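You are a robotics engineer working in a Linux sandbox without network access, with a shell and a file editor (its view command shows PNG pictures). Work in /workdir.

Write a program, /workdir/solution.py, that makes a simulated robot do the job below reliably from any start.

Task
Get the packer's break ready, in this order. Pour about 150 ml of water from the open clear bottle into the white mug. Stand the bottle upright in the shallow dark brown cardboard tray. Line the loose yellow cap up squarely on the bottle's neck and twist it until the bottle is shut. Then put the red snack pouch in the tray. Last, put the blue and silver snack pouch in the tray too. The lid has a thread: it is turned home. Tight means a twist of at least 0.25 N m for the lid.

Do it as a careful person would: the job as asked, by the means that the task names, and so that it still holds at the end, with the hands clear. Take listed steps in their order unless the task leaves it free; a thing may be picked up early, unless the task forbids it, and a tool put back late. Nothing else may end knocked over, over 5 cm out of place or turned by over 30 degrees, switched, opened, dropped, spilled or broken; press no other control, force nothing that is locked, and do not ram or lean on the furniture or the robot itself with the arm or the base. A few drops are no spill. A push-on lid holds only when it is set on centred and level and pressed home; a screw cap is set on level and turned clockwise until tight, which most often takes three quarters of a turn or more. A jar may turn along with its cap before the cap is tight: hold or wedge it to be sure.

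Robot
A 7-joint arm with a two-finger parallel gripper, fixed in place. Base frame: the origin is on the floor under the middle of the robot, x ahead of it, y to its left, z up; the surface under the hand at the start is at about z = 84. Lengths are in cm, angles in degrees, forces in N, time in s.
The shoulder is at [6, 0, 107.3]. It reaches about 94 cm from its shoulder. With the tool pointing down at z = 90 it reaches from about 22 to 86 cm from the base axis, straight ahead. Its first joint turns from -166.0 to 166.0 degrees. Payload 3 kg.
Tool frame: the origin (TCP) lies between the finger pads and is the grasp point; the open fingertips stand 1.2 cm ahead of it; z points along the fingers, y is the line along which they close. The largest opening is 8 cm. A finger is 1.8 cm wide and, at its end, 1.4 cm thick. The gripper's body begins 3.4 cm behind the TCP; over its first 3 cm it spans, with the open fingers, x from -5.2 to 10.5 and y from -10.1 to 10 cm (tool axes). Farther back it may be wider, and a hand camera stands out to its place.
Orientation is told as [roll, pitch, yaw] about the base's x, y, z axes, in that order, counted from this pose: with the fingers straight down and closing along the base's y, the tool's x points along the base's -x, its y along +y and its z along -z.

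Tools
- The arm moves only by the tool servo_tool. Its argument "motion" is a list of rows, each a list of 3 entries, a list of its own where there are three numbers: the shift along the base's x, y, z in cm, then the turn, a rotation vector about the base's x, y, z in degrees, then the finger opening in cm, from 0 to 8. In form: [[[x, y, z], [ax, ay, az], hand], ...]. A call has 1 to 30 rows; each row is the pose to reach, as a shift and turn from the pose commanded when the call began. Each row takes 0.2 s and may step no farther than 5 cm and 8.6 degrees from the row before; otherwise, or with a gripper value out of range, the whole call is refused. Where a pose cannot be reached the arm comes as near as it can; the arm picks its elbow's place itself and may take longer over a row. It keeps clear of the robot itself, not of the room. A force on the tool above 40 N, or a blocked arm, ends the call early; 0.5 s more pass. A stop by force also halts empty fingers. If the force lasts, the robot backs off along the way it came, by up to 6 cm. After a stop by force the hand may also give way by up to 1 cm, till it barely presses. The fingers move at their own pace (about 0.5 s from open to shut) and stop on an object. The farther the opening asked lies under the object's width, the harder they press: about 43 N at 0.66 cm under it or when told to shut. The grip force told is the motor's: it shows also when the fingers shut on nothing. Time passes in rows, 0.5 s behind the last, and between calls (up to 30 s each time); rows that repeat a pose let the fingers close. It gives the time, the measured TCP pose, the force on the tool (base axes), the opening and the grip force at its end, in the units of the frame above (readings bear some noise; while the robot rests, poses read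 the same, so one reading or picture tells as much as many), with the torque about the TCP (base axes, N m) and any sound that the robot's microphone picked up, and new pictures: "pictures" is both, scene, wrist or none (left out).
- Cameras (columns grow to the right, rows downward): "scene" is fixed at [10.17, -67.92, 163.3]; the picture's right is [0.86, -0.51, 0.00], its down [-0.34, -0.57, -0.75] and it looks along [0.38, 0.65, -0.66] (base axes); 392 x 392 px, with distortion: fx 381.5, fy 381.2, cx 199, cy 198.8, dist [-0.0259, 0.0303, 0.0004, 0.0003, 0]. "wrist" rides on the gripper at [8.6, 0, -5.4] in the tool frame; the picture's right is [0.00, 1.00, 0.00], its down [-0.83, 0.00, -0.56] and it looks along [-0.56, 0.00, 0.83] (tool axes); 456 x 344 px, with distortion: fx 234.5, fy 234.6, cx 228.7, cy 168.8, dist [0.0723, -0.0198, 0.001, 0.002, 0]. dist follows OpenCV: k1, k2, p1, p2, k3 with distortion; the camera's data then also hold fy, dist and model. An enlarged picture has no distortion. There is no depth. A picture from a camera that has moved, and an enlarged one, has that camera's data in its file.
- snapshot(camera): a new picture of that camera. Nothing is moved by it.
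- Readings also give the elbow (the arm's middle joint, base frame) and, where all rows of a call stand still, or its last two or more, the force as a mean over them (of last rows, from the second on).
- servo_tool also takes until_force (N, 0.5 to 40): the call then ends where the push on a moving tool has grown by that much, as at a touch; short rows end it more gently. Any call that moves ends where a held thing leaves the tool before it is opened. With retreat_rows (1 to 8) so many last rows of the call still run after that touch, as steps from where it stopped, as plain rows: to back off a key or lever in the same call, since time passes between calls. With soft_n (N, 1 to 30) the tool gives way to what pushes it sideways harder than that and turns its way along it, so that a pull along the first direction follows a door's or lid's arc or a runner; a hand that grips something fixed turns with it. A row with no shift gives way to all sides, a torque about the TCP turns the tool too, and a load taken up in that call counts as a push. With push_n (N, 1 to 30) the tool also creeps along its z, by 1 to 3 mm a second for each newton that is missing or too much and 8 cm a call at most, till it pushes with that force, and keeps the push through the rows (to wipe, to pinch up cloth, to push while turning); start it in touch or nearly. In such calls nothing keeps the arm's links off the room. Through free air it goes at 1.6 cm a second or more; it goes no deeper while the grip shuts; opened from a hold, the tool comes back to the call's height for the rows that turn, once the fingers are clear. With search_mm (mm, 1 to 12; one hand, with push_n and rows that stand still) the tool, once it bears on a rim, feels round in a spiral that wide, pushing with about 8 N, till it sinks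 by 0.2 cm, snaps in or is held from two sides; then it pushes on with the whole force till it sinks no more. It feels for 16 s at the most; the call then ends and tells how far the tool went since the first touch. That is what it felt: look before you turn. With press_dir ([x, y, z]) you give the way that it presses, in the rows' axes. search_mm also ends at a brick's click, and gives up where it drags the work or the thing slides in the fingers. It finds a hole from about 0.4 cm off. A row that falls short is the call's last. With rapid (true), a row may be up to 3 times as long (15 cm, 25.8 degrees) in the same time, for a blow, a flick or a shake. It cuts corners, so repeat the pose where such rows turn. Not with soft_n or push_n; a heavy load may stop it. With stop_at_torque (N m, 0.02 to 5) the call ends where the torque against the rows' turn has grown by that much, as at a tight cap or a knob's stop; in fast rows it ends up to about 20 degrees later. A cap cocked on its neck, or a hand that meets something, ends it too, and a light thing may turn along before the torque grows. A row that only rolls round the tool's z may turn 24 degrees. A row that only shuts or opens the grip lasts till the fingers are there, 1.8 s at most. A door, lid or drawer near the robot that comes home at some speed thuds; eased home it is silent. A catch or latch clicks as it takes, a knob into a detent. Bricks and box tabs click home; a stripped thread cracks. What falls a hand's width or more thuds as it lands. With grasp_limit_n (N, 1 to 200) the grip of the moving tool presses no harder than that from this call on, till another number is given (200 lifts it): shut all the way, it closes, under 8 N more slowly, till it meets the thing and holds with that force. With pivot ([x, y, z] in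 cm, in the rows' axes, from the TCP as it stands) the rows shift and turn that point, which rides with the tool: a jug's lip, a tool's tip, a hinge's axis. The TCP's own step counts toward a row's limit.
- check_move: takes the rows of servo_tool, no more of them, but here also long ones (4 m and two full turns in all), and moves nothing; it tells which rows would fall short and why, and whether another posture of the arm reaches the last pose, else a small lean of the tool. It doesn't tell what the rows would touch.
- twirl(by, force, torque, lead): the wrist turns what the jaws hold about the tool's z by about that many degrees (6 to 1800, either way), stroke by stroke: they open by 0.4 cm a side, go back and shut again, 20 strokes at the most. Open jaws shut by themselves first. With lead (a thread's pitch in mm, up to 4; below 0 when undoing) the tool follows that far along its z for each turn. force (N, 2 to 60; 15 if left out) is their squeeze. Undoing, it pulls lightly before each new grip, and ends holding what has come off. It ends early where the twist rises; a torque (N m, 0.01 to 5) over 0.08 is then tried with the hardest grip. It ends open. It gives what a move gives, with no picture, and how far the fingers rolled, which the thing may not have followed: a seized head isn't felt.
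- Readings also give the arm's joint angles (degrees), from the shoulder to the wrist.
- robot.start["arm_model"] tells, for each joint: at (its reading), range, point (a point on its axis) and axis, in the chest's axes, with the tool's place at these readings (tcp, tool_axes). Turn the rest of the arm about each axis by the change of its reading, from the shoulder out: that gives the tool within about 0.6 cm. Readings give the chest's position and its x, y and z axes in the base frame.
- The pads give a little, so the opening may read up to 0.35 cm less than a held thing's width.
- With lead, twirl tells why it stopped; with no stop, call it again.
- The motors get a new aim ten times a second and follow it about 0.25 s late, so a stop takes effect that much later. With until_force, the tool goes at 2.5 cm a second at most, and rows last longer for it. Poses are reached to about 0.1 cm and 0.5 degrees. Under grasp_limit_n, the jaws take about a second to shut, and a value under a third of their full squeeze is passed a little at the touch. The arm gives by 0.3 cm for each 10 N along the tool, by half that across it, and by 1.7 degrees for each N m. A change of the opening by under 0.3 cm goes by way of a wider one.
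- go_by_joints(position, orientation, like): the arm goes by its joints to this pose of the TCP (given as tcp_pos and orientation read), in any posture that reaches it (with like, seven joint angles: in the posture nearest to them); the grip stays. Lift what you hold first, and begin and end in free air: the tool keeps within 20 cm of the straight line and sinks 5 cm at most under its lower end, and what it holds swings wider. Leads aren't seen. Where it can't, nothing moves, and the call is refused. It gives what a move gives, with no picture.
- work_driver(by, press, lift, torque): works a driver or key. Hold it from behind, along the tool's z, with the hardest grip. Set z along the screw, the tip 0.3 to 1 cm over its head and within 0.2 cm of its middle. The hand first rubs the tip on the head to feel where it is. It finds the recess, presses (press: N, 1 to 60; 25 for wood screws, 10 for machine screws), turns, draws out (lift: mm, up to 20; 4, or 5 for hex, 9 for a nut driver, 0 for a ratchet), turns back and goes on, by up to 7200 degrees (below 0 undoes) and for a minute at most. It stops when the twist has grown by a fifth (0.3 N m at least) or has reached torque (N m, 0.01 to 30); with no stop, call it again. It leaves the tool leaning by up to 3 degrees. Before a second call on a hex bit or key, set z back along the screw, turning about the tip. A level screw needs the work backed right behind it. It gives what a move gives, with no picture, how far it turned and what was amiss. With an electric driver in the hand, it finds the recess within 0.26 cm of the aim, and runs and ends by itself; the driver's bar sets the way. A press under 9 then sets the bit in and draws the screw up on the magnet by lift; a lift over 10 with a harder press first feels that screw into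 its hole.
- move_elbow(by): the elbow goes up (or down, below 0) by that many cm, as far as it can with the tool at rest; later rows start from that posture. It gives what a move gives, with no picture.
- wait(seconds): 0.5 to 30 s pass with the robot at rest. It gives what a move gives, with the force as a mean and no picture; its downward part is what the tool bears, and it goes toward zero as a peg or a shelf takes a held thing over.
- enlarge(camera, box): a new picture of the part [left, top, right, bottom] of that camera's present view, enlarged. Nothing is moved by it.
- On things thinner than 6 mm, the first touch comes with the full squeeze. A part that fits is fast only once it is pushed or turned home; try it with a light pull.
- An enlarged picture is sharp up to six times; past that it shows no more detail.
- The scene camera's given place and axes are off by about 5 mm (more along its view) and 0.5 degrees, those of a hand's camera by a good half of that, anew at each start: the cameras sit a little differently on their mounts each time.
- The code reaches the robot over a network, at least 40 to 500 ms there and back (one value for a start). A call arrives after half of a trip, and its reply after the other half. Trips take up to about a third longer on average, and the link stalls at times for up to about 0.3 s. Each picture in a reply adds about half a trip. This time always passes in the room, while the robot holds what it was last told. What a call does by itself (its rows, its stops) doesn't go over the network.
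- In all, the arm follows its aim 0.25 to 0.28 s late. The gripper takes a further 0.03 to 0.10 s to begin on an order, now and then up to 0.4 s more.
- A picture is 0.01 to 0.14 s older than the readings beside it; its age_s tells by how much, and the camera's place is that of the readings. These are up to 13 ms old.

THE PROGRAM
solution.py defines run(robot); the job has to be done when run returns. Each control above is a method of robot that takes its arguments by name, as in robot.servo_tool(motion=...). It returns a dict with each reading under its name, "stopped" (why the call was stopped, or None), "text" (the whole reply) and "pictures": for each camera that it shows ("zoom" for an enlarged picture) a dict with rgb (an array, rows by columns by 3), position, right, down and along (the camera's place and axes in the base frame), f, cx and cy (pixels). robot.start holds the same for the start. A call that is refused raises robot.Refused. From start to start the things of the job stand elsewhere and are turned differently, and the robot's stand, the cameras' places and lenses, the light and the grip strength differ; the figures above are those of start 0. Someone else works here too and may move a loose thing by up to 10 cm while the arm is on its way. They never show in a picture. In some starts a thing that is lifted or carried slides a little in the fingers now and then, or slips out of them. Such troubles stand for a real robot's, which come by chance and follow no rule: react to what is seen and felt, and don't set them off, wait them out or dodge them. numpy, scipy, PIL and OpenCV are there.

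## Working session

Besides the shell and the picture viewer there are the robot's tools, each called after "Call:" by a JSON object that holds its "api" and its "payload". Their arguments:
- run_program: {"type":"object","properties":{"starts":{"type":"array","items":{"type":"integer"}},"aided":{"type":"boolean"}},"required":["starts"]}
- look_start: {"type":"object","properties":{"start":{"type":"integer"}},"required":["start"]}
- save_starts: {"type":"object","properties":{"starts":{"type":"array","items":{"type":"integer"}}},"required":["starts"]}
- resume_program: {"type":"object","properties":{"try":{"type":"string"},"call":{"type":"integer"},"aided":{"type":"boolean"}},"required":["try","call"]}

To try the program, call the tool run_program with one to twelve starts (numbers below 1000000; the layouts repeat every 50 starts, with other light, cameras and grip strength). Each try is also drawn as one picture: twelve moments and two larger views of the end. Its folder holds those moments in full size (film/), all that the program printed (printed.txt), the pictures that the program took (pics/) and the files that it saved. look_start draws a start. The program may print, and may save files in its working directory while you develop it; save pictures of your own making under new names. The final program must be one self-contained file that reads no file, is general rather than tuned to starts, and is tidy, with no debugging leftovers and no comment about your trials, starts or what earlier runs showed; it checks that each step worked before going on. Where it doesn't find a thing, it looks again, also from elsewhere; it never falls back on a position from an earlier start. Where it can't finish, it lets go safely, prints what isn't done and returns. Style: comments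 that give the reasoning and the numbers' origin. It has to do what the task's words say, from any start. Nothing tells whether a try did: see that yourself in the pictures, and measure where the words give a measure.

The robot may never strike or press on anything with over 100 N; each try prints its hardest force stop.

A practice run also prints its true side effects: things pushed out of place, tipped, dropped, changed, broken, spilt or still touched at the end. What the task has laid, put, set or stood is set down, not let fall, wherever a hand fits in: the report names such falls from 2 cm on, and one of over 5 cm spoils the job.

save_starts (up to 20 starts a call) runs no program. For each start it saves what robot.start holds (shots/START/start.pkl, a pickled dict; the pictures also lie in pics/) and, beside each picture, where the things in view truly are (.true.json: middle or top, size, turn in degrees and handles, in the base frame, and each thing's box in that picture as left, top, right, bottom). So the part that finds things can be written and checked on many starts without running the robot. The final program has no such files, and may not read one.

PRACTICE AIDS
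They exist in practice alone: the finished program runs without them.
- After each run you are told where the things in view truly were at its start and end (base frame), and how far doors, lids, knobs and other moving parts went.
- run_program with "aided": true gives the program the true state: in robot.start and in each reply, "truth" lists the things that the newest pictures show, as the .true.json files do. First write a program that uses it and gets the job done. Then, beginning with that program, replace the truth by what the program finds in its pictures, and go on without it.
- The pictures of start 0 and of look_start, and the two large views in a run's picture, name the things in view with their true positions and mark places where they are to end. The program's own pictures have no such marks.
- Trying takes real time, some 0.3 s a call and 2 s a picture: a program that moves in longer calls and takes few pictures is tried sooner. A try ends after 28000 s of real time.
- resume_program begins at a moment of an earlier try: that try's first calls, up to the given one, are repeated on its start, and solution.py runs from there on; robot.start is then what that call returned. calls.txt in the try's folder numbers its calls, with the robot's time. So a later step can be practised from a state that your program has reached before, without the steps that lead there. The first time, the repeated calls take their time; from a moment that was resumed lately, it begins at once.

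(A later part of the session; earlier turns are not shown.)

```bash
cd /workdir && ls -la . src dev && cat src/p0_head.py
```

```text
.:
total 48
drwxr-xr-x  8 agent agent 4096 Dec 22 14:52 .
drwxr-xr-x 22 root  root  4096 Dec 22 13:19 ..
drwxr-xr-x  2 agent agent 4096 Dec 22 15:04 dev
drwxr-xr-x  2 agent agent 4096 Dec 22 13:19 pics
drwxr-xr-x 36 agent agent 4096 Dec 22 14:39 runs
drwxr-xr-x 42 agent agent 4096 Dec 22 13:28 shots
-rw-r--r--  1 agent agent 7468 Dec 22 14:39 solution.py
drwxr-xr-x  2 agent agent 4096 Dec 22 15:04 src
drwxr-xr-x  3 agent agent 4096 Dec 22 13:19 start0

dev:
total 20728
drwxr-xr-x 2 agent agent    4096 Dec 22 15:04 .
drwxr-xr-x 8 agent agent    4096 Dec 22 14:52 ..
-rw-r--r-- 1 agent agent    2422 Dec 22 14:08 base.py
-rw-r--r-- 1 agent agent   95528 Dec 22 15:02 benchmap.npy
-rw-r--r-- 1 agent agent     802 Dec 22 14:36 common.py
-rw-r--r-- 1 agent agent    1740 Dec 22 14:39 e_pouch.py
-rw-r--r-- 1 agent agent    1738 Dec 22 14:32 e_survey.py
-rw-r--r-- 1 agent agent    9065 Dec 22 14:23 exp_wedge.py
-rw-r--r-- 1 agent agent 4370065 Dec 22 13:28 grid_scene0.png
-rw-r--r-- 1 agent agent 4306650 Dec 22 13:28 grid_scene1.png
-rw-r--r-- 1 agent agent 3980822 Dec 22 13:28 grid_wrist0.png
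-rw-r--r-- 1 agent agent 3981687 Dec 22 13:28 grid_wrist1.png
-rw-r--r-- 1 agent agent 4316650 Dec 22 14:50 hull.pkl
-rw-r--r-- 1 agent agent    4452 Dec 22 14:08 k.py
-rw-r--r-- 1 agent agent    2030 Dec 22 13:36 kin0.py
-rw-r--r-- 1 agent agent   15751 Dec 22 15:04 lay.pkl
-rw-r--r-- 1 agent agent    1151 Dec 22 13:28 layouts.txt
-rw-r--r-- 1 agent agent    1128 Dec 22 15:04 mklay.py
-rw-r--r-- 1 agent agent    1161 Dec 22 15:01 mkmap.py
-rw-r--r-- 1 agent agent     813 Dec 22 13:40 mont.py
-rw-r--r-- 1 agent agent   38576 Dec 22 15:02 t.png
-rw-r--r-- 1 agent agent     531 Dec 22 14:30 t1.py
-rw-r--r-- 1 agent agent     663 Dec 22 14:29 t2.py
-rw-r--r-- 1 agent agent     227 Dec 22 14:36 t3.py
-rw-r--r-- 1 agent agent    2180 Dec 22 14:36 t4.py
-rw-r--r-- 1 agent agent    3576 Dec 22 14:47 t5.py
-rw-r--r-- 1 agent agent    2421 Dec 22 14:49 t6.py
-rw-r--r-- 1 agent agent    2409 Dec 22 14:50 t7.py
-rw-r--r-- 1 agent agent    2052 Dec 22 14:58 t8.py
-rw-r--r-- 1 agent agent    1820 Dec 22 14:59 vt.py
-rw-r--r-- 1 agent agent    1276 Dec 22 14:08 x.py

src:
total 52
drwxr-xr-x 2 agent agent  4096 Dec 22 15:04 .
drwxr-xr-x 8 agent agent  4096 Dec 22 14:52 ..
-rw-r--r-- 1 agent agent  3471 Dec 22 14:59 p0_head.py
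-rw-r--r-- 1 agent agent 12585 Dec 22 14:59 p1_see.py
-rw-r--r-- 1 agent agent 15165 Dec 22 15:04 p2_plan.py
-rw-r--r-- 1 agent agent  6743 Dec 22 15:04 p3_ways.py
"""Get the packer's break ready.

Lengths are in cm, angles in degrees, forces in N, all in the robot's base frame.
"""
import warnings
from collections import namedtuple

import cv2
import numpy as np
from scipy import ndimage
from scipy.optimize import minimize
from scipy.spatial.transform import Rotation

# ------------------------------------------------------------------ the things, as measured

BENCH = 84.0                                # height of the bench top, from the robot's data
BOTTLE_RADIUS, BOTTLE_HEIGHT = 3.2, 21.3
RING_RADIUS, RING_HEIGHT = 1.46, 19.85      # the yellow seal ring that stays on the neck
MUG_RADIUS, MUG_HEIGHT, HANDLE_REACH = 3.9, 9.5, 7.7
TRAY_HALF = np.array([10.0, 6.5])           # half its length and width, outside
TRAY_HEIGHT, TRAY_CARD = 5.5, 0.4           # floor and walls are of the same card
CAP_RADIUS, CAP_HEIGHT = 1.6, 1.3
# A pouch is a stack of ovals that ends in a seam along its own x, bent over toward its -y.
# Each row: height, x and y of the middle, half width, half thickness.
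POUCH_SLICES = {
    'red': np.array([[0, 0.15, 0, 3.05, 2.3], [5.5, 0.3, 0.1, 2.55, 2.0], [8.5, 0.35, -0.2, 2.85, 2.05],
                     [11.5, 0.15, -1.0, 3.0, 1.2], [13.9, -0.3, -1.55, 2.9, 0.4]]),
    'blue': np.array([[0, -0.2, 0, 2.6, 2.2], [4.5, -0.3, 0, 2.6, 2.2], [7.3, -0.3, -0.5, 2.65, 1.75],
                      [9.3, 0, -0.9, 2.9, 1.35], [10.9, 0.3, -1.75, 2.9, 0.35]])}


class Trouble(Exception):
    """A step cannot be carried out as things stand."""


# ------------------------------------------------------------------ geometry

UP = np.array([0.0, 0.0, 1.0])
FINGERS_DOWN = np.diag([-1.0, 1.0, -1.0])   # the tool's axes at orientation [0, 0, 0]


def turn(axis, degrees):
    """Rotation matrices about axis 0, 1 or 2, for one angle or an array of them."""
    angle = np.radians(np.asarray(degrees, float))
    i, j = (axis + 1) % 3, (axis + 2) % 3
    matrix = np.zeros(angle.shape + (3, 3))
    matrix[..., axis, axis] = 1
    matrix[..., i, i] = matrix[..., j, j] = np.cos(angle)
    matrix[..., j, i] = np.sin(angle)
    matrix[..., i, j] = -np.sin(angle)
    return matrix


def turn_by(vector):
    return Rotation.from_rotvec(np.radians(vector)).as_matrix()


def turn_between(start, end):
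    """The rotation vector, in base axes, that takes the axes `start` to `end`."""
    return np.degrees(Rotation.from_matrix(end @ np.swapaxes(start, -1, -2)).as_rotvec())


def length(vectors):
    return np.linalg.norm(vectors, axis=-1)


def heading(degrees):
    """Level unit vectors."""
    return turn(2, degrees)[..., 0]


def circle(radius, height=0.0, count=24):
    return radius * heading(np.arange(count) * 360 / count) + height * UP


def placed(points, place):
    """Points of a thing that stands at place = [x, y, z of its foot, yaw], or at many places."""
    place = np.asarray(place, float)
    return points @ turn(2, -place[..., 3]) + place[..., None, :3]


def ramp(value, zero_at, one_at):
    return np.clip((value - zero_at) / (one_at - zero_at), 0, 1)


def pouch_skin(name, heights, grown=0.0):
    """Points round a pouch at these heights, `grown` cm outside its skin."""
    slices = POUCH_SLICES[name]
    rings = []
    for z in heights:
        x, y, wide, thick = (np.interp(z, slices[:, 0], column) for column in slices.T[1:])
        rings.append(circle(1, count=14) * np.maximum([wide + grown, thick + grown, 0], 0) + [x, y, z])
    return np.concatenate(rings)
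```

```bash
cd /workdir && cat src/p1_see.py
```

```text
# ------------------------------------------------------------------ pictures

# The wrist camera on the hand, from the robot's data: its place, and its right, down and along.
CAMERA_AT = np.array([8.64, 0.0, -5.39])
CAMERA_AXES = np.array([[0, 1, 0], [-0.8269, 0, -0.5624], [-0.5624, 0, 0.8269]])


def grey_of(pictures):
    """What grey looks like to a camera: floor, fingers and robot make up its pale pixels."""
    rgb = np.concatenate([picture['rgb'][::3, ::3].reshape(-1, 3) for picture in pictures]).astype(float)
    grey = np.median(rgb[(rgb.min(1) > 0.65 * rgb.max(1)) & (rgb.max(1) > np.median(rgb))], axis=0)
    return grey / grey[1]


def through_lens(picture, seen):
    """Pixels of points that are given in a camera's own axes."""
    depth = np.maximum(seen[..., 2], 0.01)
    x, y = seen[..., 0] / depth, seen[..., 1] / depth
    k1, k2, p1, p2 = picture.get('dist', np.zeros(4))[:4]
    x, y = np.clip(x, -9, 9), np.clip(y, -9, 9)
    r2 = np.minimum(x * x + y * y, 2.5)     # beyond the corners the polynomial would fold back
    gain = 1 + k1 * r2 + k2 * r2 * r2
    u = picture['f'] * (x * gain + 2 * p1 * x * y + p2 * (r2 + 2 * x * x))
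    v = picture.get('fy', picture['f']) * (y * gain + 2 * p2 * x * y + p1 * (r2 + 2 * y * y))
    return np.stack([u + picture['cx'], v + picture['cy']], axis=-1) - 0.5     # to pixel centres


def sample(image, pixels):
    """Values between the pixels; NaN outside the picture."""
    return ndimage.map_coordinates(image, [pixels[..., 1], pixels[..., 0]], order=1, cval=np.nan)


def climb(score, start, steps):
    """The parameters near `start` with the highest score."""
    simplex = np.vstack([start, start + np.diag(steps)])
    return minimize(lambda x: -score(x), start, method='Nelder-Mead',
                    options={'initial_simplex': simplex, 'xatol': 0.002, 'fatol': 1e-4}).x


def camera_seat(pictures):
    """How the wrist camera sits off its stated place: [right, down, along, roll].

    It is off by more than the cap has play on the neck. The open hand's dark pads stay
    put while the bench goes by, so the median picture shows them as a sharp target.
    """
    shade = np.median([np.log(picture['rgb'].mean(-1) + 8) for picture in pictures], axis=0)
    pad = np.array([[0.98, 4, 1.15], [0.98, 4.93, 1.15], [0.98, 4.93, -0.3],
                    [-0.98, 4.93, -0.3], [-0.98, 4, -0.3]])     # its outline, in tool axes
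    corners = (np.array([pad, pad[::-1] * [1, -1, 1]]) - CAMERA_AT) @ CAMERA_AXES.T
    along = np.linspace(0.15, 0.85, 8)[:, None, None, None]

    def contrast(seat, image, gap):
        pixels = through_lens(pictures[0], (corners - seat[:3]) @ turn(2, seat[3]))
        edges = np.diff(pixels, axis=1)
        outward = gap * edges[..., ::-1] * [1, -1] / length(edges)[..., None]
        points = pixels[:, :-1] + along * edges
        return np.nan_to_num(np.tanh(sample(image, points + outward) - sample(image, points - outward))).mean()

    seat = np.zeros(4)
    for gap in (8, 4, 2, 1):                # pixels: from coarse to fine
        image = cv2.GaussianBlur(shade, (0, 0), 0.7 * gap)
        seat = climb(lambda s: contrast(s, image, gap), seat, [0.03 * gap] * 3 + [0.3])
    return seat


class View:
    """A picture, its camera's true pose, and how much each pixel looks like each paint."""

    def __init__(self, picture, grey, seat=np.zeros(4)):
        axes = np.array([picture['right'], picture['down'], picture['along']])
        self.picture = picture
        self.position = picture['position'] + seat[:3] @ axes
        self.axes = turn(2, -seat[3]) @ axes
        # Colours are freed of the camera's cast and scaled so that the wood's red is 1.
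        rgb = cv2.GaussianBlur((picture['rgb'] / grey).astype(np.float32), (0, 0), 0.5)
        wood = rgb[..., 0][rgb[..., 0] > 2.5 * rgb[..., 2] + 15]
        self.rgb = rgb / float(np.median(wood) if wood.size > 2000 else 1.5 * rgb.mean())
        self.clear = np.ones(rgb.shape[:2], np.uint8)

        r, g, b = np.moveaxis(self.rgb, -1, 0)
        value, pale = self.rgb.max(-1), self.rgb.min(-1)
        chroma = value - pale
        saturation = chroma / (value + 0.02)
        hue = np.degrees(np.arctan2(0.866 * (g - b), r - (g + b) / 2))
        # The wood has hue 35 at saturation 0.88 and gets redder where glare pales it.
        # Tint counts from that line: wood 0 +- 2, tray 8, cap and cream 10 to 19, red -27.
        tint = hue - 35.2 - 21 * (saturation - 0.88)
        yellowish = ramp(tint, 3, 9) * ramp(tint, 32, 24)
        red = ramp(tint, -8, -16) * ramp(tint, -60, -45) * ramp(saturation, 0.35, 0.55)
        cream = yellowish * ramp(saturation, 0.12, 0.2) * ramp(saturation, 0.75, 0.6)
        self.paints = {
            'yellow': yellowish * np.minimum(chroma, 0.8) / 0.8,
            'cap': yellowish * np.maximum(ramp(chroma, 0.6, 0.85),
                                          ramp(saturation, 0.55, 0.7) * ramp(value, 0.3, 0.5)),
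            'white': np.log(pale + 0.4) * ramp(saturation, 0.45, 0.2).clip(pale < 0.6, 1),
            'grey': ramp(saturation, 0.4, 0.2),
            'card': ramp(saturation, 0.72, 0.52) * ramp(saturation, 0.12, 0.22)
            * ramp(value, 1.15, 0.9) * ramp(tint, 20, 15),
            'red': red,
            'red or cream': cv2.morphologyEx(np.maximum(red, cream), cv2.MORPH_CLOSE, np.ones((3, 3))),
            'blue': ramp((b - r) / (value + 0.1), 0.1, 0.3) * ramp((g - r) / (value + 0.1), 0.05, 0.15)}

    def pixels(self, points):
        return through_lens(self.picture, (points - self.position) @ self.axes.T)

    def hide(self, points):
        """Leave out what lies behind a convex body, such as a finger or what the hand holds."""
        outline = cv2.convexHull(self.pixels(points).round().astype(np.int32))
        cv2.fillConvexPoly(self.clear, outline, 0)
        for paint in self.paints.values():
            paint[self.clear == 0] = np.nan

    def read(self, paint, points):
        return sample(self.paints[paint], self.pixels(points))


def finger_corners(opening):
    """Two convex bodies, in tool axes, that cover the fingers with 2 mm to spare."""
    finger = np.array([[x, opening / 2 + y, z] for x in (-1.2, 1.2)
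                       for y, z in ((-0.3, 1.3), (1.6, 1.3), (-0.3, -0.6), (0.6, -3.4), (3.0, -3.4))])
    return finger, finger * [1, -1, 1]


# ------------------------------------------------------------------ finding the things
# Each *_match takes a view, an array of places and a gap in cm. It returns, for each place,
# a row of probes that are near 1 where the picture agrees and NaN where it shows nothing.

def outline_match(view, paint, places, gap, edge, outward, height):
    """Paint just inside an upright prism's outline and none just outside.

    Where a wall faces the camera the outline is its foot, elsewhere its top.
    """
    edge, outward = placed(edge, places), placed(outward, places * [0, 0, 0, 1])
    edge[..., 2] += height * (((view.position - edge) * outward).sum(-1) < 0)
    return view.read(paint, edge - gap * outward) - view.read(paint, edge + gap * outward)


def ridge_match(view, paint, places, gap, radius, height):
    """By how much a level circle has more of a paint than its inner and outer side."""
    inner, on, outer = (view.read(paint, placed(circle(radius + side, height), places))
                        for side in (-gap, 0, gap))
    return on - inner, on - outer


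def cap_match(view, places, gap):
    return outline_match(view, 'cap', places, gap, circle(CAP_RADIUS), circle(1), CAP_HEIGHT)


def tray_match(view, places, gap):
    outward = np.repeat(circle(1, count=4), 9, axis=0)
    edge = outward + np.cross(UP, outward) * np.tile(np.linspace(-0.9, 0.9, 9), 4)[:, None]
    return outline_match(view, 'card', places, gap, edge * [*TRAY_HALF, 0], outward, TRAY_HEIGHT)


def bottle_match(view, places, gap):
    """The clear bottle is known by its yellow ring."""
    return 2 * np.minimum(*ridge_match(view, 'yellow', places, 0.45, RING_RADIUS, RING_HEIGHT))


def mug_match(view, places, gap):
    """A bright rim round a colourless inside, and a handle, which gives the yaw."""
    rim = np.tanh(sum(ridge_match(view, 'white', places, 0.55, MUG_RADIUS - 0.22, MUG_HEIGHT - 0.1)))
    inside = view.read('grey', placed(circle(2.5, MUG_HEIGHT), places))
    handle = np.array([[x, 0, 7.5] for x in (5.0, 5.7, 6.4)])
    left, on, right = (view.read('white', placed(handle + [0, y, 0], places)) for y in (-1.3, 0, 1.3))
    return np.hstack([rim * inside, np.tanh(on - np.maximum(left, right))])


def skin_match(view, paint, places, gap, name, heights):
    """Paint all over a pouch's skin and as little as can be round it."""
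    inner = view.read(paint, placed(pouch_skin(name, heights, -gap), places))
    outer = view.read(paint, placed(pouch_skin(name, heights, gap), places))
    return 2 * inner - 1.6 * outer


def red_match(view, places, gap):
    band = view.read('red', placed(pouch_skin('red', (1, 7), -0.5), places))
    return np.hstack([skin_match(view, 'red or cream', places, gap, 'red', (0.5, 3, 6, 9, 11, 12.5, 13.5)), band])


def blue_match(view, places, gap):
    return skin_match(view, 'blue', places, gap, 'blue', (7.6, 8.6, 9.6, 10.6))


# How a thing is found. Seen from above, at `height` over its foot, it has `paint` at the
# radii `on` and none at the radii `off`. That gives its place to within `spread`; `match`
# then fits it, over so many `yaws`, and must reach `enough`.
Looks = namedtuple('Looks', 'paint height on off spread yaws match enough')
LOOKS = {
    'bottle': Looks('yellow', RING_HEIGHT, [1.5], [0.9, 2.1], 0.4, 1, bottle_match, 0.12),
    'mug': Looks('white', MUG_HEIGHT, [3.7], [3.0, 4.4], 0.5, 4, mug_match, 0.3),
    'tray': Looks('card', 4.0, [2, 4, 6], [13, 15], 4.0, 2, tray_match, 0.3),
    'cap': Looks('cap', 0.7, [0.5, 1.2], [2.6], 0.8, 1, cap_match, 0.3),
    'red': Looks('red', 5.0, [1, 2, 3], [7], 3.2, 4, red_match, 0.3),
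    'blue': Looks('blue', 9.0, [0.7, 1.5], [5], 2.4, 4, blue_match, 0.3)}


def likely_spots(views, looks, centre, reach, count):
    """The best few [x, y] within reach of centre, from all views laid onto one level plane."""
    cell = 0.25
    span = np.arange(-reach - max(looks.off), reach + max(looks.off), cell)
    plane = centre + np.stack(np.meshgrid(span, span, [looks.height], indexing='ij'), -1)[:, :, 0]
    total, seen = np.zeros((2,) + plane.shape[:2])
    for view in views:
        paint = view.read(looks.paint, plane)
        total += np.nan_to_num(paint)
        seen += np.isfinite(paint)
    size = int(max(looks.off) / cell) + 1
    radius = cell * np.hypot(*np.mgrid[-size:size + 1, -size:size + 1])
    on, off = (sum(abs(radius - r) < 0.7 * cell for r in radii) for radii in (looks.on, looks.off))
    response = cv2.filter2D(total / np.maximum(seen, min(len(views), 3)), -1, on / on.sum() - off / off.sum())
    peaks = (response == ndimage.maximum_filter(response, size)) & (response > 0.01)
    peaks &= length((plane - centre)[..., :2]) < reach
    return plane[peaks][np.argsort(-response[peaks])[:count], :2]


def fit(views, looks, place):
    """The best place near this one and its score, by a grid that shrinks round the best."""
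    def scores(places, gap):
        probes = np.hstack([looks.match(view, places, gap) for view in views])
        # A thing that is mostly out of sight must not win by a few lucky probes.
        least = 0.7 * probes.shape[1] / np.sqrt(len(views))
        return np.nansum(probes, 1) / np.maximum(np.isfinite(probes).sum(1), least)

    shifts = np.linspace(-looks.spread, looks.spread, 9)
    step, swing = looks.spread / 4, 10.0
    turns = swing * np.arange(-4, 5) if looks.yaws > 1 else [0]
    for _ in range(8):
        places = place + np.stack(np.meshgrid(shifts, shifts, [0], turns), -1).reshape(-1, 4)
        score = scores(places, max(step, 0.3))
        place = places[score.argmax()]
        step, swing = 0.6 * step, 0.6 * swing
        shifts = step * np.arange(-2, 3)
        turns = swing * np.arange(-2, 3) if looks.yaws > 1 else [0]
    return place, score.max()


def locate(views, name, centre, reach):
    """Where the views show a thing within reach of centre = [x, y, z of its foot]."""
    looks, found = LOOKS[name], [(None, 0)]
    for spot in likely_spots(views, looks, centre, reach, 3):
        nearest = sorted(views, key=lambda view: length(view.position[:2] - spot))[:5]
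        found += [fit(nearest, looks, np.array([*spot, centre[2], 90 * k])) for k in range(looks.yaws)]
    return sorted(found, key=lambda pair: -pair[1])
```

```bash
cd /workdir && cat src/p2_plan.py
```

```text
# ------------------------------------------------------------------ the arm's build
# Lengths and ranges are those of robot.start['arm_model'].

SHOULDER = np.array([6.0, 0.0, 107.3])
UPPER_ARM, FOREARM, HAND = np.array([[8.25, 0, 31.6], [-8.25, 0, 38.4], [-8.8, 0, 20.7]])
JOINT_AXES = (2, 1, 2, 1, 2, 1, 2)
# Narrowed for joint 4, which stretches the arm straight at 27, and for joint 6, which folds
# the hand onto the forearm.
JOINT_LOW, JOINT_HIGH = np.array([[-164, -99, -164, 27, -164, -33, -209], [164, 99, 164, 174, 164, 155, 119]])


def arm_frames(joints):
    """Elbow, wrist, TCP and the axes behind each joint, for any array of postures."""
    frames = [turn(2, joints[..., 0])]
    for k in range(1, 7):
        frames.append(frames[-1] @ turn(JOINT_AXES[k], joints[..., k]))
    elbow = SHOULDER + frames[2] @ UPPER_ARM
    wrist = elbow + frames[3] @ FOREARM
    return elbow, wrist, wrist + frames[5] @ HAND, frames


def postures(tcps, axes):
    """Postures that reach these poses, and for each the number of its pose.

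    With joint 7 chosen, the wrist's distance gives joint 4, its direction as the hand
    sees it joints 5 and 6, and the turn that is left the three joints of the shoulder.
    """
    q7 = np.arange(JOINT_LOW[6] + 8, JOINT_HIGH[6], 9.0)
    sixth = axes[:, None] @ turn(2, -q7)
    wrist = tcps[:, None] - sixth @ HAND - SHOULDER
    upper, fore = length(UPPER_ARM), length(FOREARM)
    found = []
    with np.errstate(invalid='ignore', divide='ignore'):
        q4 = np.degrees(np.arccos((length(wrist) ** 2 - upper ** 2 - fore ** 2) / (2 * upper * fore))
                        + np.arccos(UPPER_ARM @ FOREARM / (upper * fore)))
        u = UPPER_ARM @ turn(1, q4) + FOREARM
        v = np.einsum('...ji,...j->...i', sixth, wrist)
        twist = np.degrees(np.arcsin(-v[..., 1] / u[..., 0]))
        for q5 in (twist, 180 - twist):
            q6 = np.degrees(np.arctan2(u[..., 0] * np.cos(np.radians(q5)), u[..., 2])
                            - np.arctan2(v[..., 0], v[..., 2]))
            third = sixth @ turn(1, -q6) @ turn(2, -q5) @ turn(1, -q4)
            for side in (1, -1):
                shoulder = np.degrees([np.arctan2(side * third[..., 1, 2], side * third[..., 0, 2]),
                                       side * np.arccos(third[..., 2, 2]),
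                                       np.arctan2(side * third[..., 2, 1], -side * third[..., 2, 0])])
                found.append(np.stack([*shoulder, q4, q5, q6, q7 + 0 * q4], axis=-1))
    middle = (JOINT_LOW + JOINT_HIGH) / 2
    joints = (np.concatenate(found, axis=1) - middle + 180) % 360 - 180 + middle
    inside = ((joints > JOINT_LOW) & (joints < JOINT_HIGH)).all(-1)
    return joints[inside], np.nonzero(inside)[0]


def nudged(joints, tcps, axes):
    """Take postures to nearby poses by the least joint motion, as servo_tool does.

    Returns them with how far each still misses.
    """
    for _ in range(4):
        elbow, wrist, tcp, frames = arm_frames(joints)
        hinges = np.stack([frame[..., axis] for frame, axis in zip(frames, JOINT_AXES)], axis=1)
        levers = tcp[:, None] - np.stack(np.broadcast_arrays(*[SHOULDER] * 3, elbow, wrist, wrist, tcp), axis=1)
        rates = np.concatenate([np.radians(np.cross(hinges, levers)), hinges], axis=-1)
        miss = np.hstack([tcps - tcp, turn_between(frames[6], axes)])
        change = rates @ np.linalg.solve(np.swapaxes(rates, 1, 2) @ rates + 1e-4 * np.eye(6), miss[..., None])
        joints = joints + np.clip(change[..., 0], -30, 30)
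    return joints, length(miss)


def tool_axes(azimuth, lean, roll=180):
    """Fingers that lean from straight down toward an azimuth and close along a level line.

    At roll 180 the camera is on the upper side.
    """
    return turn(2, azimuth) @ turn(1, -np.asarray(lean)) @ turn(2, roll) @ FINGERS_DOWN


def hand_balls(opening):
    """Balls [x, y, z, radius] in tool axes that fill the fingers (the first four) and the hand."""
    fingers = [[0, side * (opening / 2 + y), z, radius]
               for side in (1, -1) for y, z, radius in ((0.7, 0.3, 1.0), (1.4, -1.9, 1.3))]
    palm = [[0, y, -5.4, 2.2] for y in np.linspace(-8.2, 8.2, 7)]
    back = [[0, y, -7.8, 3.1] for y in np.linspace(-7.2, 7.2, 5)]
    fittings = [[9.6, 0, -6.6, 2.1], [6.8, 0, -7.5, 1.3], [4.6, 0, -8.2, 1.3], [-3.6, 0, -5.8, 2.3]]
    wrist = [[0, 0, z, 5.0] for z in (-13.5, -18, -23)]
    return np.array(fingers + palm + back + fittings + wrist)


# ------------------------------------------------------------------ the room

# Upright rounded blocks: [x, y, half length, half width, rounding, bottom, top].
ROBOT_BLOCKS = np.array([[6, 0, 0, 0, 9, 0, 114],           # the arm's base
                         [-15, 17, 0, 0, 3, 0, 150],        # the mast beside it
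                         [-14, 17, 9, 11, 2, 144, 164]])    # and the mast's head
BLOCKS = {
    'bottle': [[0, 0, 0, 0, BOTTLE_RADIUS, 0, 15.5], [0, 0, 0, 0, 2.5, 0, 18], [0, 0, 0, 0, 1.7, 0, 22]],
    'mug': [[0, 0, 0, 0, MUG_RADIUS, 0, MUG_HEIGHT], [5, 0, 2, 0, 0.7, 0, 9]],
    'tray': [[s * 9.8, 0, 0, 6.3, 0.2, 0, TRAY_HEIGHT] for s in (1, -1)]
    + [[0, s * 6.3, 9.8, 0, 0.2, 0, TRAY_HEIGHT] for s in (1, -1)],
    'cap': [[0, 0, 0, 0, CAP_RADIUS, 0, CAP_HEIGHT]],
    'red': [[0.2, 0, 0.7, 0, 2.3, 0, 10], [0, -1.2, 2.2, 0, 1.1, 0, 14.1]],
    'blue': [[-0.2, 0, 0.4, 0, 2.3, 0, 8], [0, -1.2, 2.0, 0, 1.2, 0, 11]]}
# The same things as balls [x, y, z, radius], for when they are carried.
BALLS = {
    'bottle': [[0, 0, z, BOTTLE_RADIUS] for z in (2.4, 5, 8, 11, 13.5)] + [[0, 0, 17, 2.3], [0, 0, 20, 1.6]],
    'cap': [[0, 0, 1, CAP_RADIUS]],
    'red': [[x, 0, z, 2.25] for x in (-0.6, 0.9) for z in (1.8, 5, 8)] + [[x, -1.2, 12.7, 1.3] for x in (-2, 0, 2)],
    'blue': [[x, 0, z, 2.25] for x in (-0.7, 0.2) for z in (1.8, 5)] + [[x, -1.1, 9.5, 1.4] for x in (-1.8, 0, 1.8)]}
MAP_CORNER, MAP_SIZE = np.array([-60, -120, BENCH]), (190, 240, 70)     # 1 cm cells round the reach

# What the hand holds: its foot and its own axes in tool axes, and the opening that took it.
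Load = namedtuple('Load', 'name foot axes width')
# A way for the hand, pose by pose, and the posture in which to begin it.
Plan = namedtuple('Plan', 'cost way details joints')


def block_distance(points, blocks):
    blocks = np.asarray(blocks, float)
    points = points[..., None, :]
    level = length(np.maximum(abs(points[..., :2] - blocks[:, :2]) - blocks[:, 2:4], 0)) - blocks[:, 4]
    upright = np.maximum(blocks[:, 5] - points[..., 2], points[..., 2] - blocks[:, 6])
    return np.where((level > 0) & (upright > 0), np.hypot(level, upright), np.maximum(level, upright)).min(-1)


def stereo_points(left, right):
    """The surface points that two overlapping views both show."""
    focal, columns, rows = 235.0, 680, 480
    base = right.position - left.position
    x = base / length(base)
    y = np.cross(left.axes[2] + right.axes[2], x)
    y /= length(y)
    # Both are redrawn as from parallel cameras. The matcher is blind in the first columns.
    v, u = np.mgrid[:rows, :columns]
    rays = ((u - columns / 2 - 50)[..., None] * x + (v - rows / 2)[..., None] * y) / focal + np.cross(x, y)
    images, clear = [], []
    for view in (left, right):
        pixels = view.pixels(view.position + rays).astype(np.float32)
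        rgb = cv2.remap(view.rgb, pixels, None, cv2.INTER_LINEAR, borderMode=cv2.BORDER_REPLICATE)
        images.append(np.clip(110 * rgb, 0, 255).astype(np.uint8))
        clear.append(cv2.erode(cv2.remap(view.clear, pixels, None, cv2.INTER_NEAREST), np.ones((7, 7))) > 0)
    matcher = cv2.StereoSGBM_create(8, 112, 5, P1=600, P2=3000, disp12MaxDiff=1, preFilterCap=31,
                                    uniquenessRatio=12, speckleWindowSize=80, speckleRange=1,
                                    mode=cv2.STEREO_SGBM_MODE_HH)
    shift = matcher.compute(*images) / 16
    good = (shift > 8) & clear[0] & clear[1][v, np.clip(u - shift, 0, columns - 1).astype(int)]
    return left.position + rays[good] * focal * length(base) / shift[good, None]


class Room:
    """Where things are, and which postures and ways keep clear of them."""

    def __init__(self):
        self.places = {}                    # name: [x, y, z of the foot, yaw]
        self.clutter = np.full(MAP_SIZE, 99.0)

    def map_clutter(self, views):
        """Distances to whatever else stands on the bench, by stereo along a row of views."""
        votes = np.zeros(MAP_SIZE, np.uint8)
        for pair in zip(views, views[1:]):
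            points = stereo_points(*pair)
            points = points[self.thing_distance(points) > 3]
            cells = np.round(points - MAP_CORNER).astype(int)
            hit = np.zeros_like(votes)
            hit[tuple(cells[((cells >= 0) & (cells < MAP_SIZE)).all(1)].T)] = 1
            votes += ndimage.maximum_filter(hit, (1, 1, 3))
        # False matches don't repeat from pair to pair, or only in crumbs. The lowest cells
        # are the bench itself.
        solid = (votes >= 2) & (np.arange(MAP_SIZE[2]) > 3)
        lumps = ndimage.label(solid, np.ones((3, 3, 3)))[0]
        solid &= np.bincount(lumps.ravel())[lumps] > 40
        solid = np.maximum.accumulate(solid[..., ::-1], axis=2)[..., ::-1]
        if solid.any():
            self.clutter = ndimage.distance_transform_edt(~solid) - 0.5

    def thing_distance(self, points, ignore=()):
        distance = np.full(points.shape[:-1], 99.0)
        for name, place in self.places.items():
            if name not in ignore:
                own = (points - place[:3]) @ turn(2, place[3])
                distance = np.minimum(distance, block_distance(own, BLOCKS[name]))
        return distance

    def strain(self, joints, load=None, ignore=(), opening=8.0):
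        """How uneasy postures are: near 0 in the open, infinite at a touch or a joint's end."""
        elbow, wrist, tcp, frames = arm_frames(joints)
        balls = hand_balls(opening)
        above_bench = slice(4, 7 + len(balls))      # fingers and load may come down to it
        along, aside = frames[4][..., 2], frames[4][..., 1]
        # The forearm is thick at both ends and bows out to one side before the wrist.
        arm = [(elbow, 7.5), (elbow + 0.3 * (SHOULDER - elbow), 8), (wrist, 5.5), (wrist + 7 * aside, 5.5),
               (wrist - 10 * along + 6 * aside, 4.5), (wrist - 20 * along, 6), (wrist - 29 * along, 6.5)]
        centres = [tcp[:, None] + balls[:, :3] @ np.swapaxes(frames[6], 1, 2),
                   np.stack([centre for centre, _ in arm], axis=1)]
        radii = [balls[:, 3], [radius for _, radius in arm]]
        if load:
            carried = np.array(BALLS[load.name])
            centres.append(tcp[:, None] + (load.foot + carried[:, :3] @ load.axes.T) @ np.swapaxes(frames[6], 1, 2))
            radii.append(carried[:, 3])
            ignore = (*ignore, load.name)
        centres, radii = np.concatenate(centres, axis=1), np.concatenate(radii)
        room = np.minimum(self.thing_distance(centres, ignore), block_distance(centres, ROBOT_BLOCKS))
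        room = np.minimum(room, ndimage.map_coordinates(
            self.clutter, np.moveaxis(centres - MAP_CORNER, -1, 0), order=1, mode='nearest'))
        room[:, above_bench] = np.minimum(room[:, above_bench], centres[:, above_bench, 2] - BENCH + 0.5)
        room -= radii
        play = np.minimum(joints - JOINT_LOW, JOINT_HIGH - joints)
        strain = 3 * np.exp(-room.clip(0) / 0.9).sum(1) + 3 * np.exp(-play.clip(0) / 10).sum(1)
        return np.where((room.min(1) > 0.2) & (play.min(1) > 6), strain, np.inf)

    def follow(self, joints, tcps, axes, **hand):
        """Run postures along their ways. Returns the worst strain and the last postures."""
        worst = np.zeros(len(joints))
        for k in range(tcps.shape[1]):
            before = joints
            joints, miss = nudged(joints, tcps[:, k], axes[:, k])
            worst = np.maximum(worst, self.strain(joints, **hand) + (abs(joints - before).max(1) / 25) ** 4)
            worst[miss > 0.3] = np.inf
        return worst, joints

    def plans(self, options, **hand):
        """Plans for the options (dislike, way, details) that can be run, the easiest first.

        A way is tightest at its end, so postures are chosen there and run backward.
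        """
        dislikes, ways, details = zip(*options)
        tcps, axes = (np.array([[pose[part] for pose in way] for way in ways]) for part in (0, 1))
        joints, choice = postures(tcps[:, -1], axes[:, -1])
        # Both shoulder branches give the same shape of arm; the one that faces the work is kept.
        ahead = abs(joints[:, 2]) < 110
        joints, choice = joints[ahead], choice[ahead]
        strain = np.concatenate([self.strain(part, **hand) for part in np.array_split(joints, len(joints) // 2000 + 1)])
        order = np.argsort(strain)[:np.isfinite(strain).sum()]
        keep = [k for number in np.unique(choice[order]) for k in order[choice[order] == number][:12:2]]
        if not keep:
            return []
        joints, choice = joints[keep], choice[keep]
        worst, joints = self.follow(joints, tcps[choice, ::-1], axes[choice, ::-1], **hand)
        cost = worst + np.array(dislikes)[choice]
        return [Plan(cost[k], ways[choice[k]], details[choice[k]], joints[k])
                for k in np.argsort(cost) if np.isfinite(cost[k])]

    def route(self, start, goal, load=None, opening=8.0):
        """Postures to pass on the way to the goal, or None.

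        The straight way of the joints is bent so that a load stays upright, and arched
        higher and higher until it is as clear as its ends.
        """
        limit = self.strain(np.array([start, goal]), load, opening=opening).clip(0, 30).max() + 1.0

        def up_of(frame):
            return frame @ load.axes[:, 2] if load else np.broadcast_to(UP, frame.shape[:2])

        def clear(a, b):
            joints = np.linspace(a, b, int(abs(b - a).max() / 2.5) + 2)[1:]
            level = up_of(arm_frames(joints)[3][6])[:, 2].min() > np.cos(np.radians(15))
            return level and self.strain(joints, load, opening=opening).max() < limit

        share = np.linspace(0, 1, 11)
        for arch in (0, 4, 8, 14, 22, 32):
            joints = start + share[:, None] * (goal - start)
            _, _, tcps, frames = arm_frames(joints)
            heights = np.interp(share, (0, 1), tcps[[0, -1], 2]) + arch * np.sin(np.pi * share).clip(0) ** 0.5
            rise = np.maximum(heights - tcps[:, 2], 0)[:, None] * UP
            up = up_of(frames[6])
            righting = np.cross(up, UP)
            righting *= (np.degrees(np.arccos(up[:, 2].clip(-1, 1))) / (length(righting) + 1e-9))[:, None]
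            for part in (0.25, 0.5, 0.75, 1):
                joints, _ = nudged(joints, tcps + part * rise, turn_by(part * righting) @ frames[6])
            stops = [0]
            while stops[-1] is not None and stops[-1] < 10:
                here = stops[-1]
                stops.append(next((k for k in range(10, here, -1) if clear(joints[here], joints[k])), None))
            if stops[-1]:
                return joints[stops[1:]]
        return None
```

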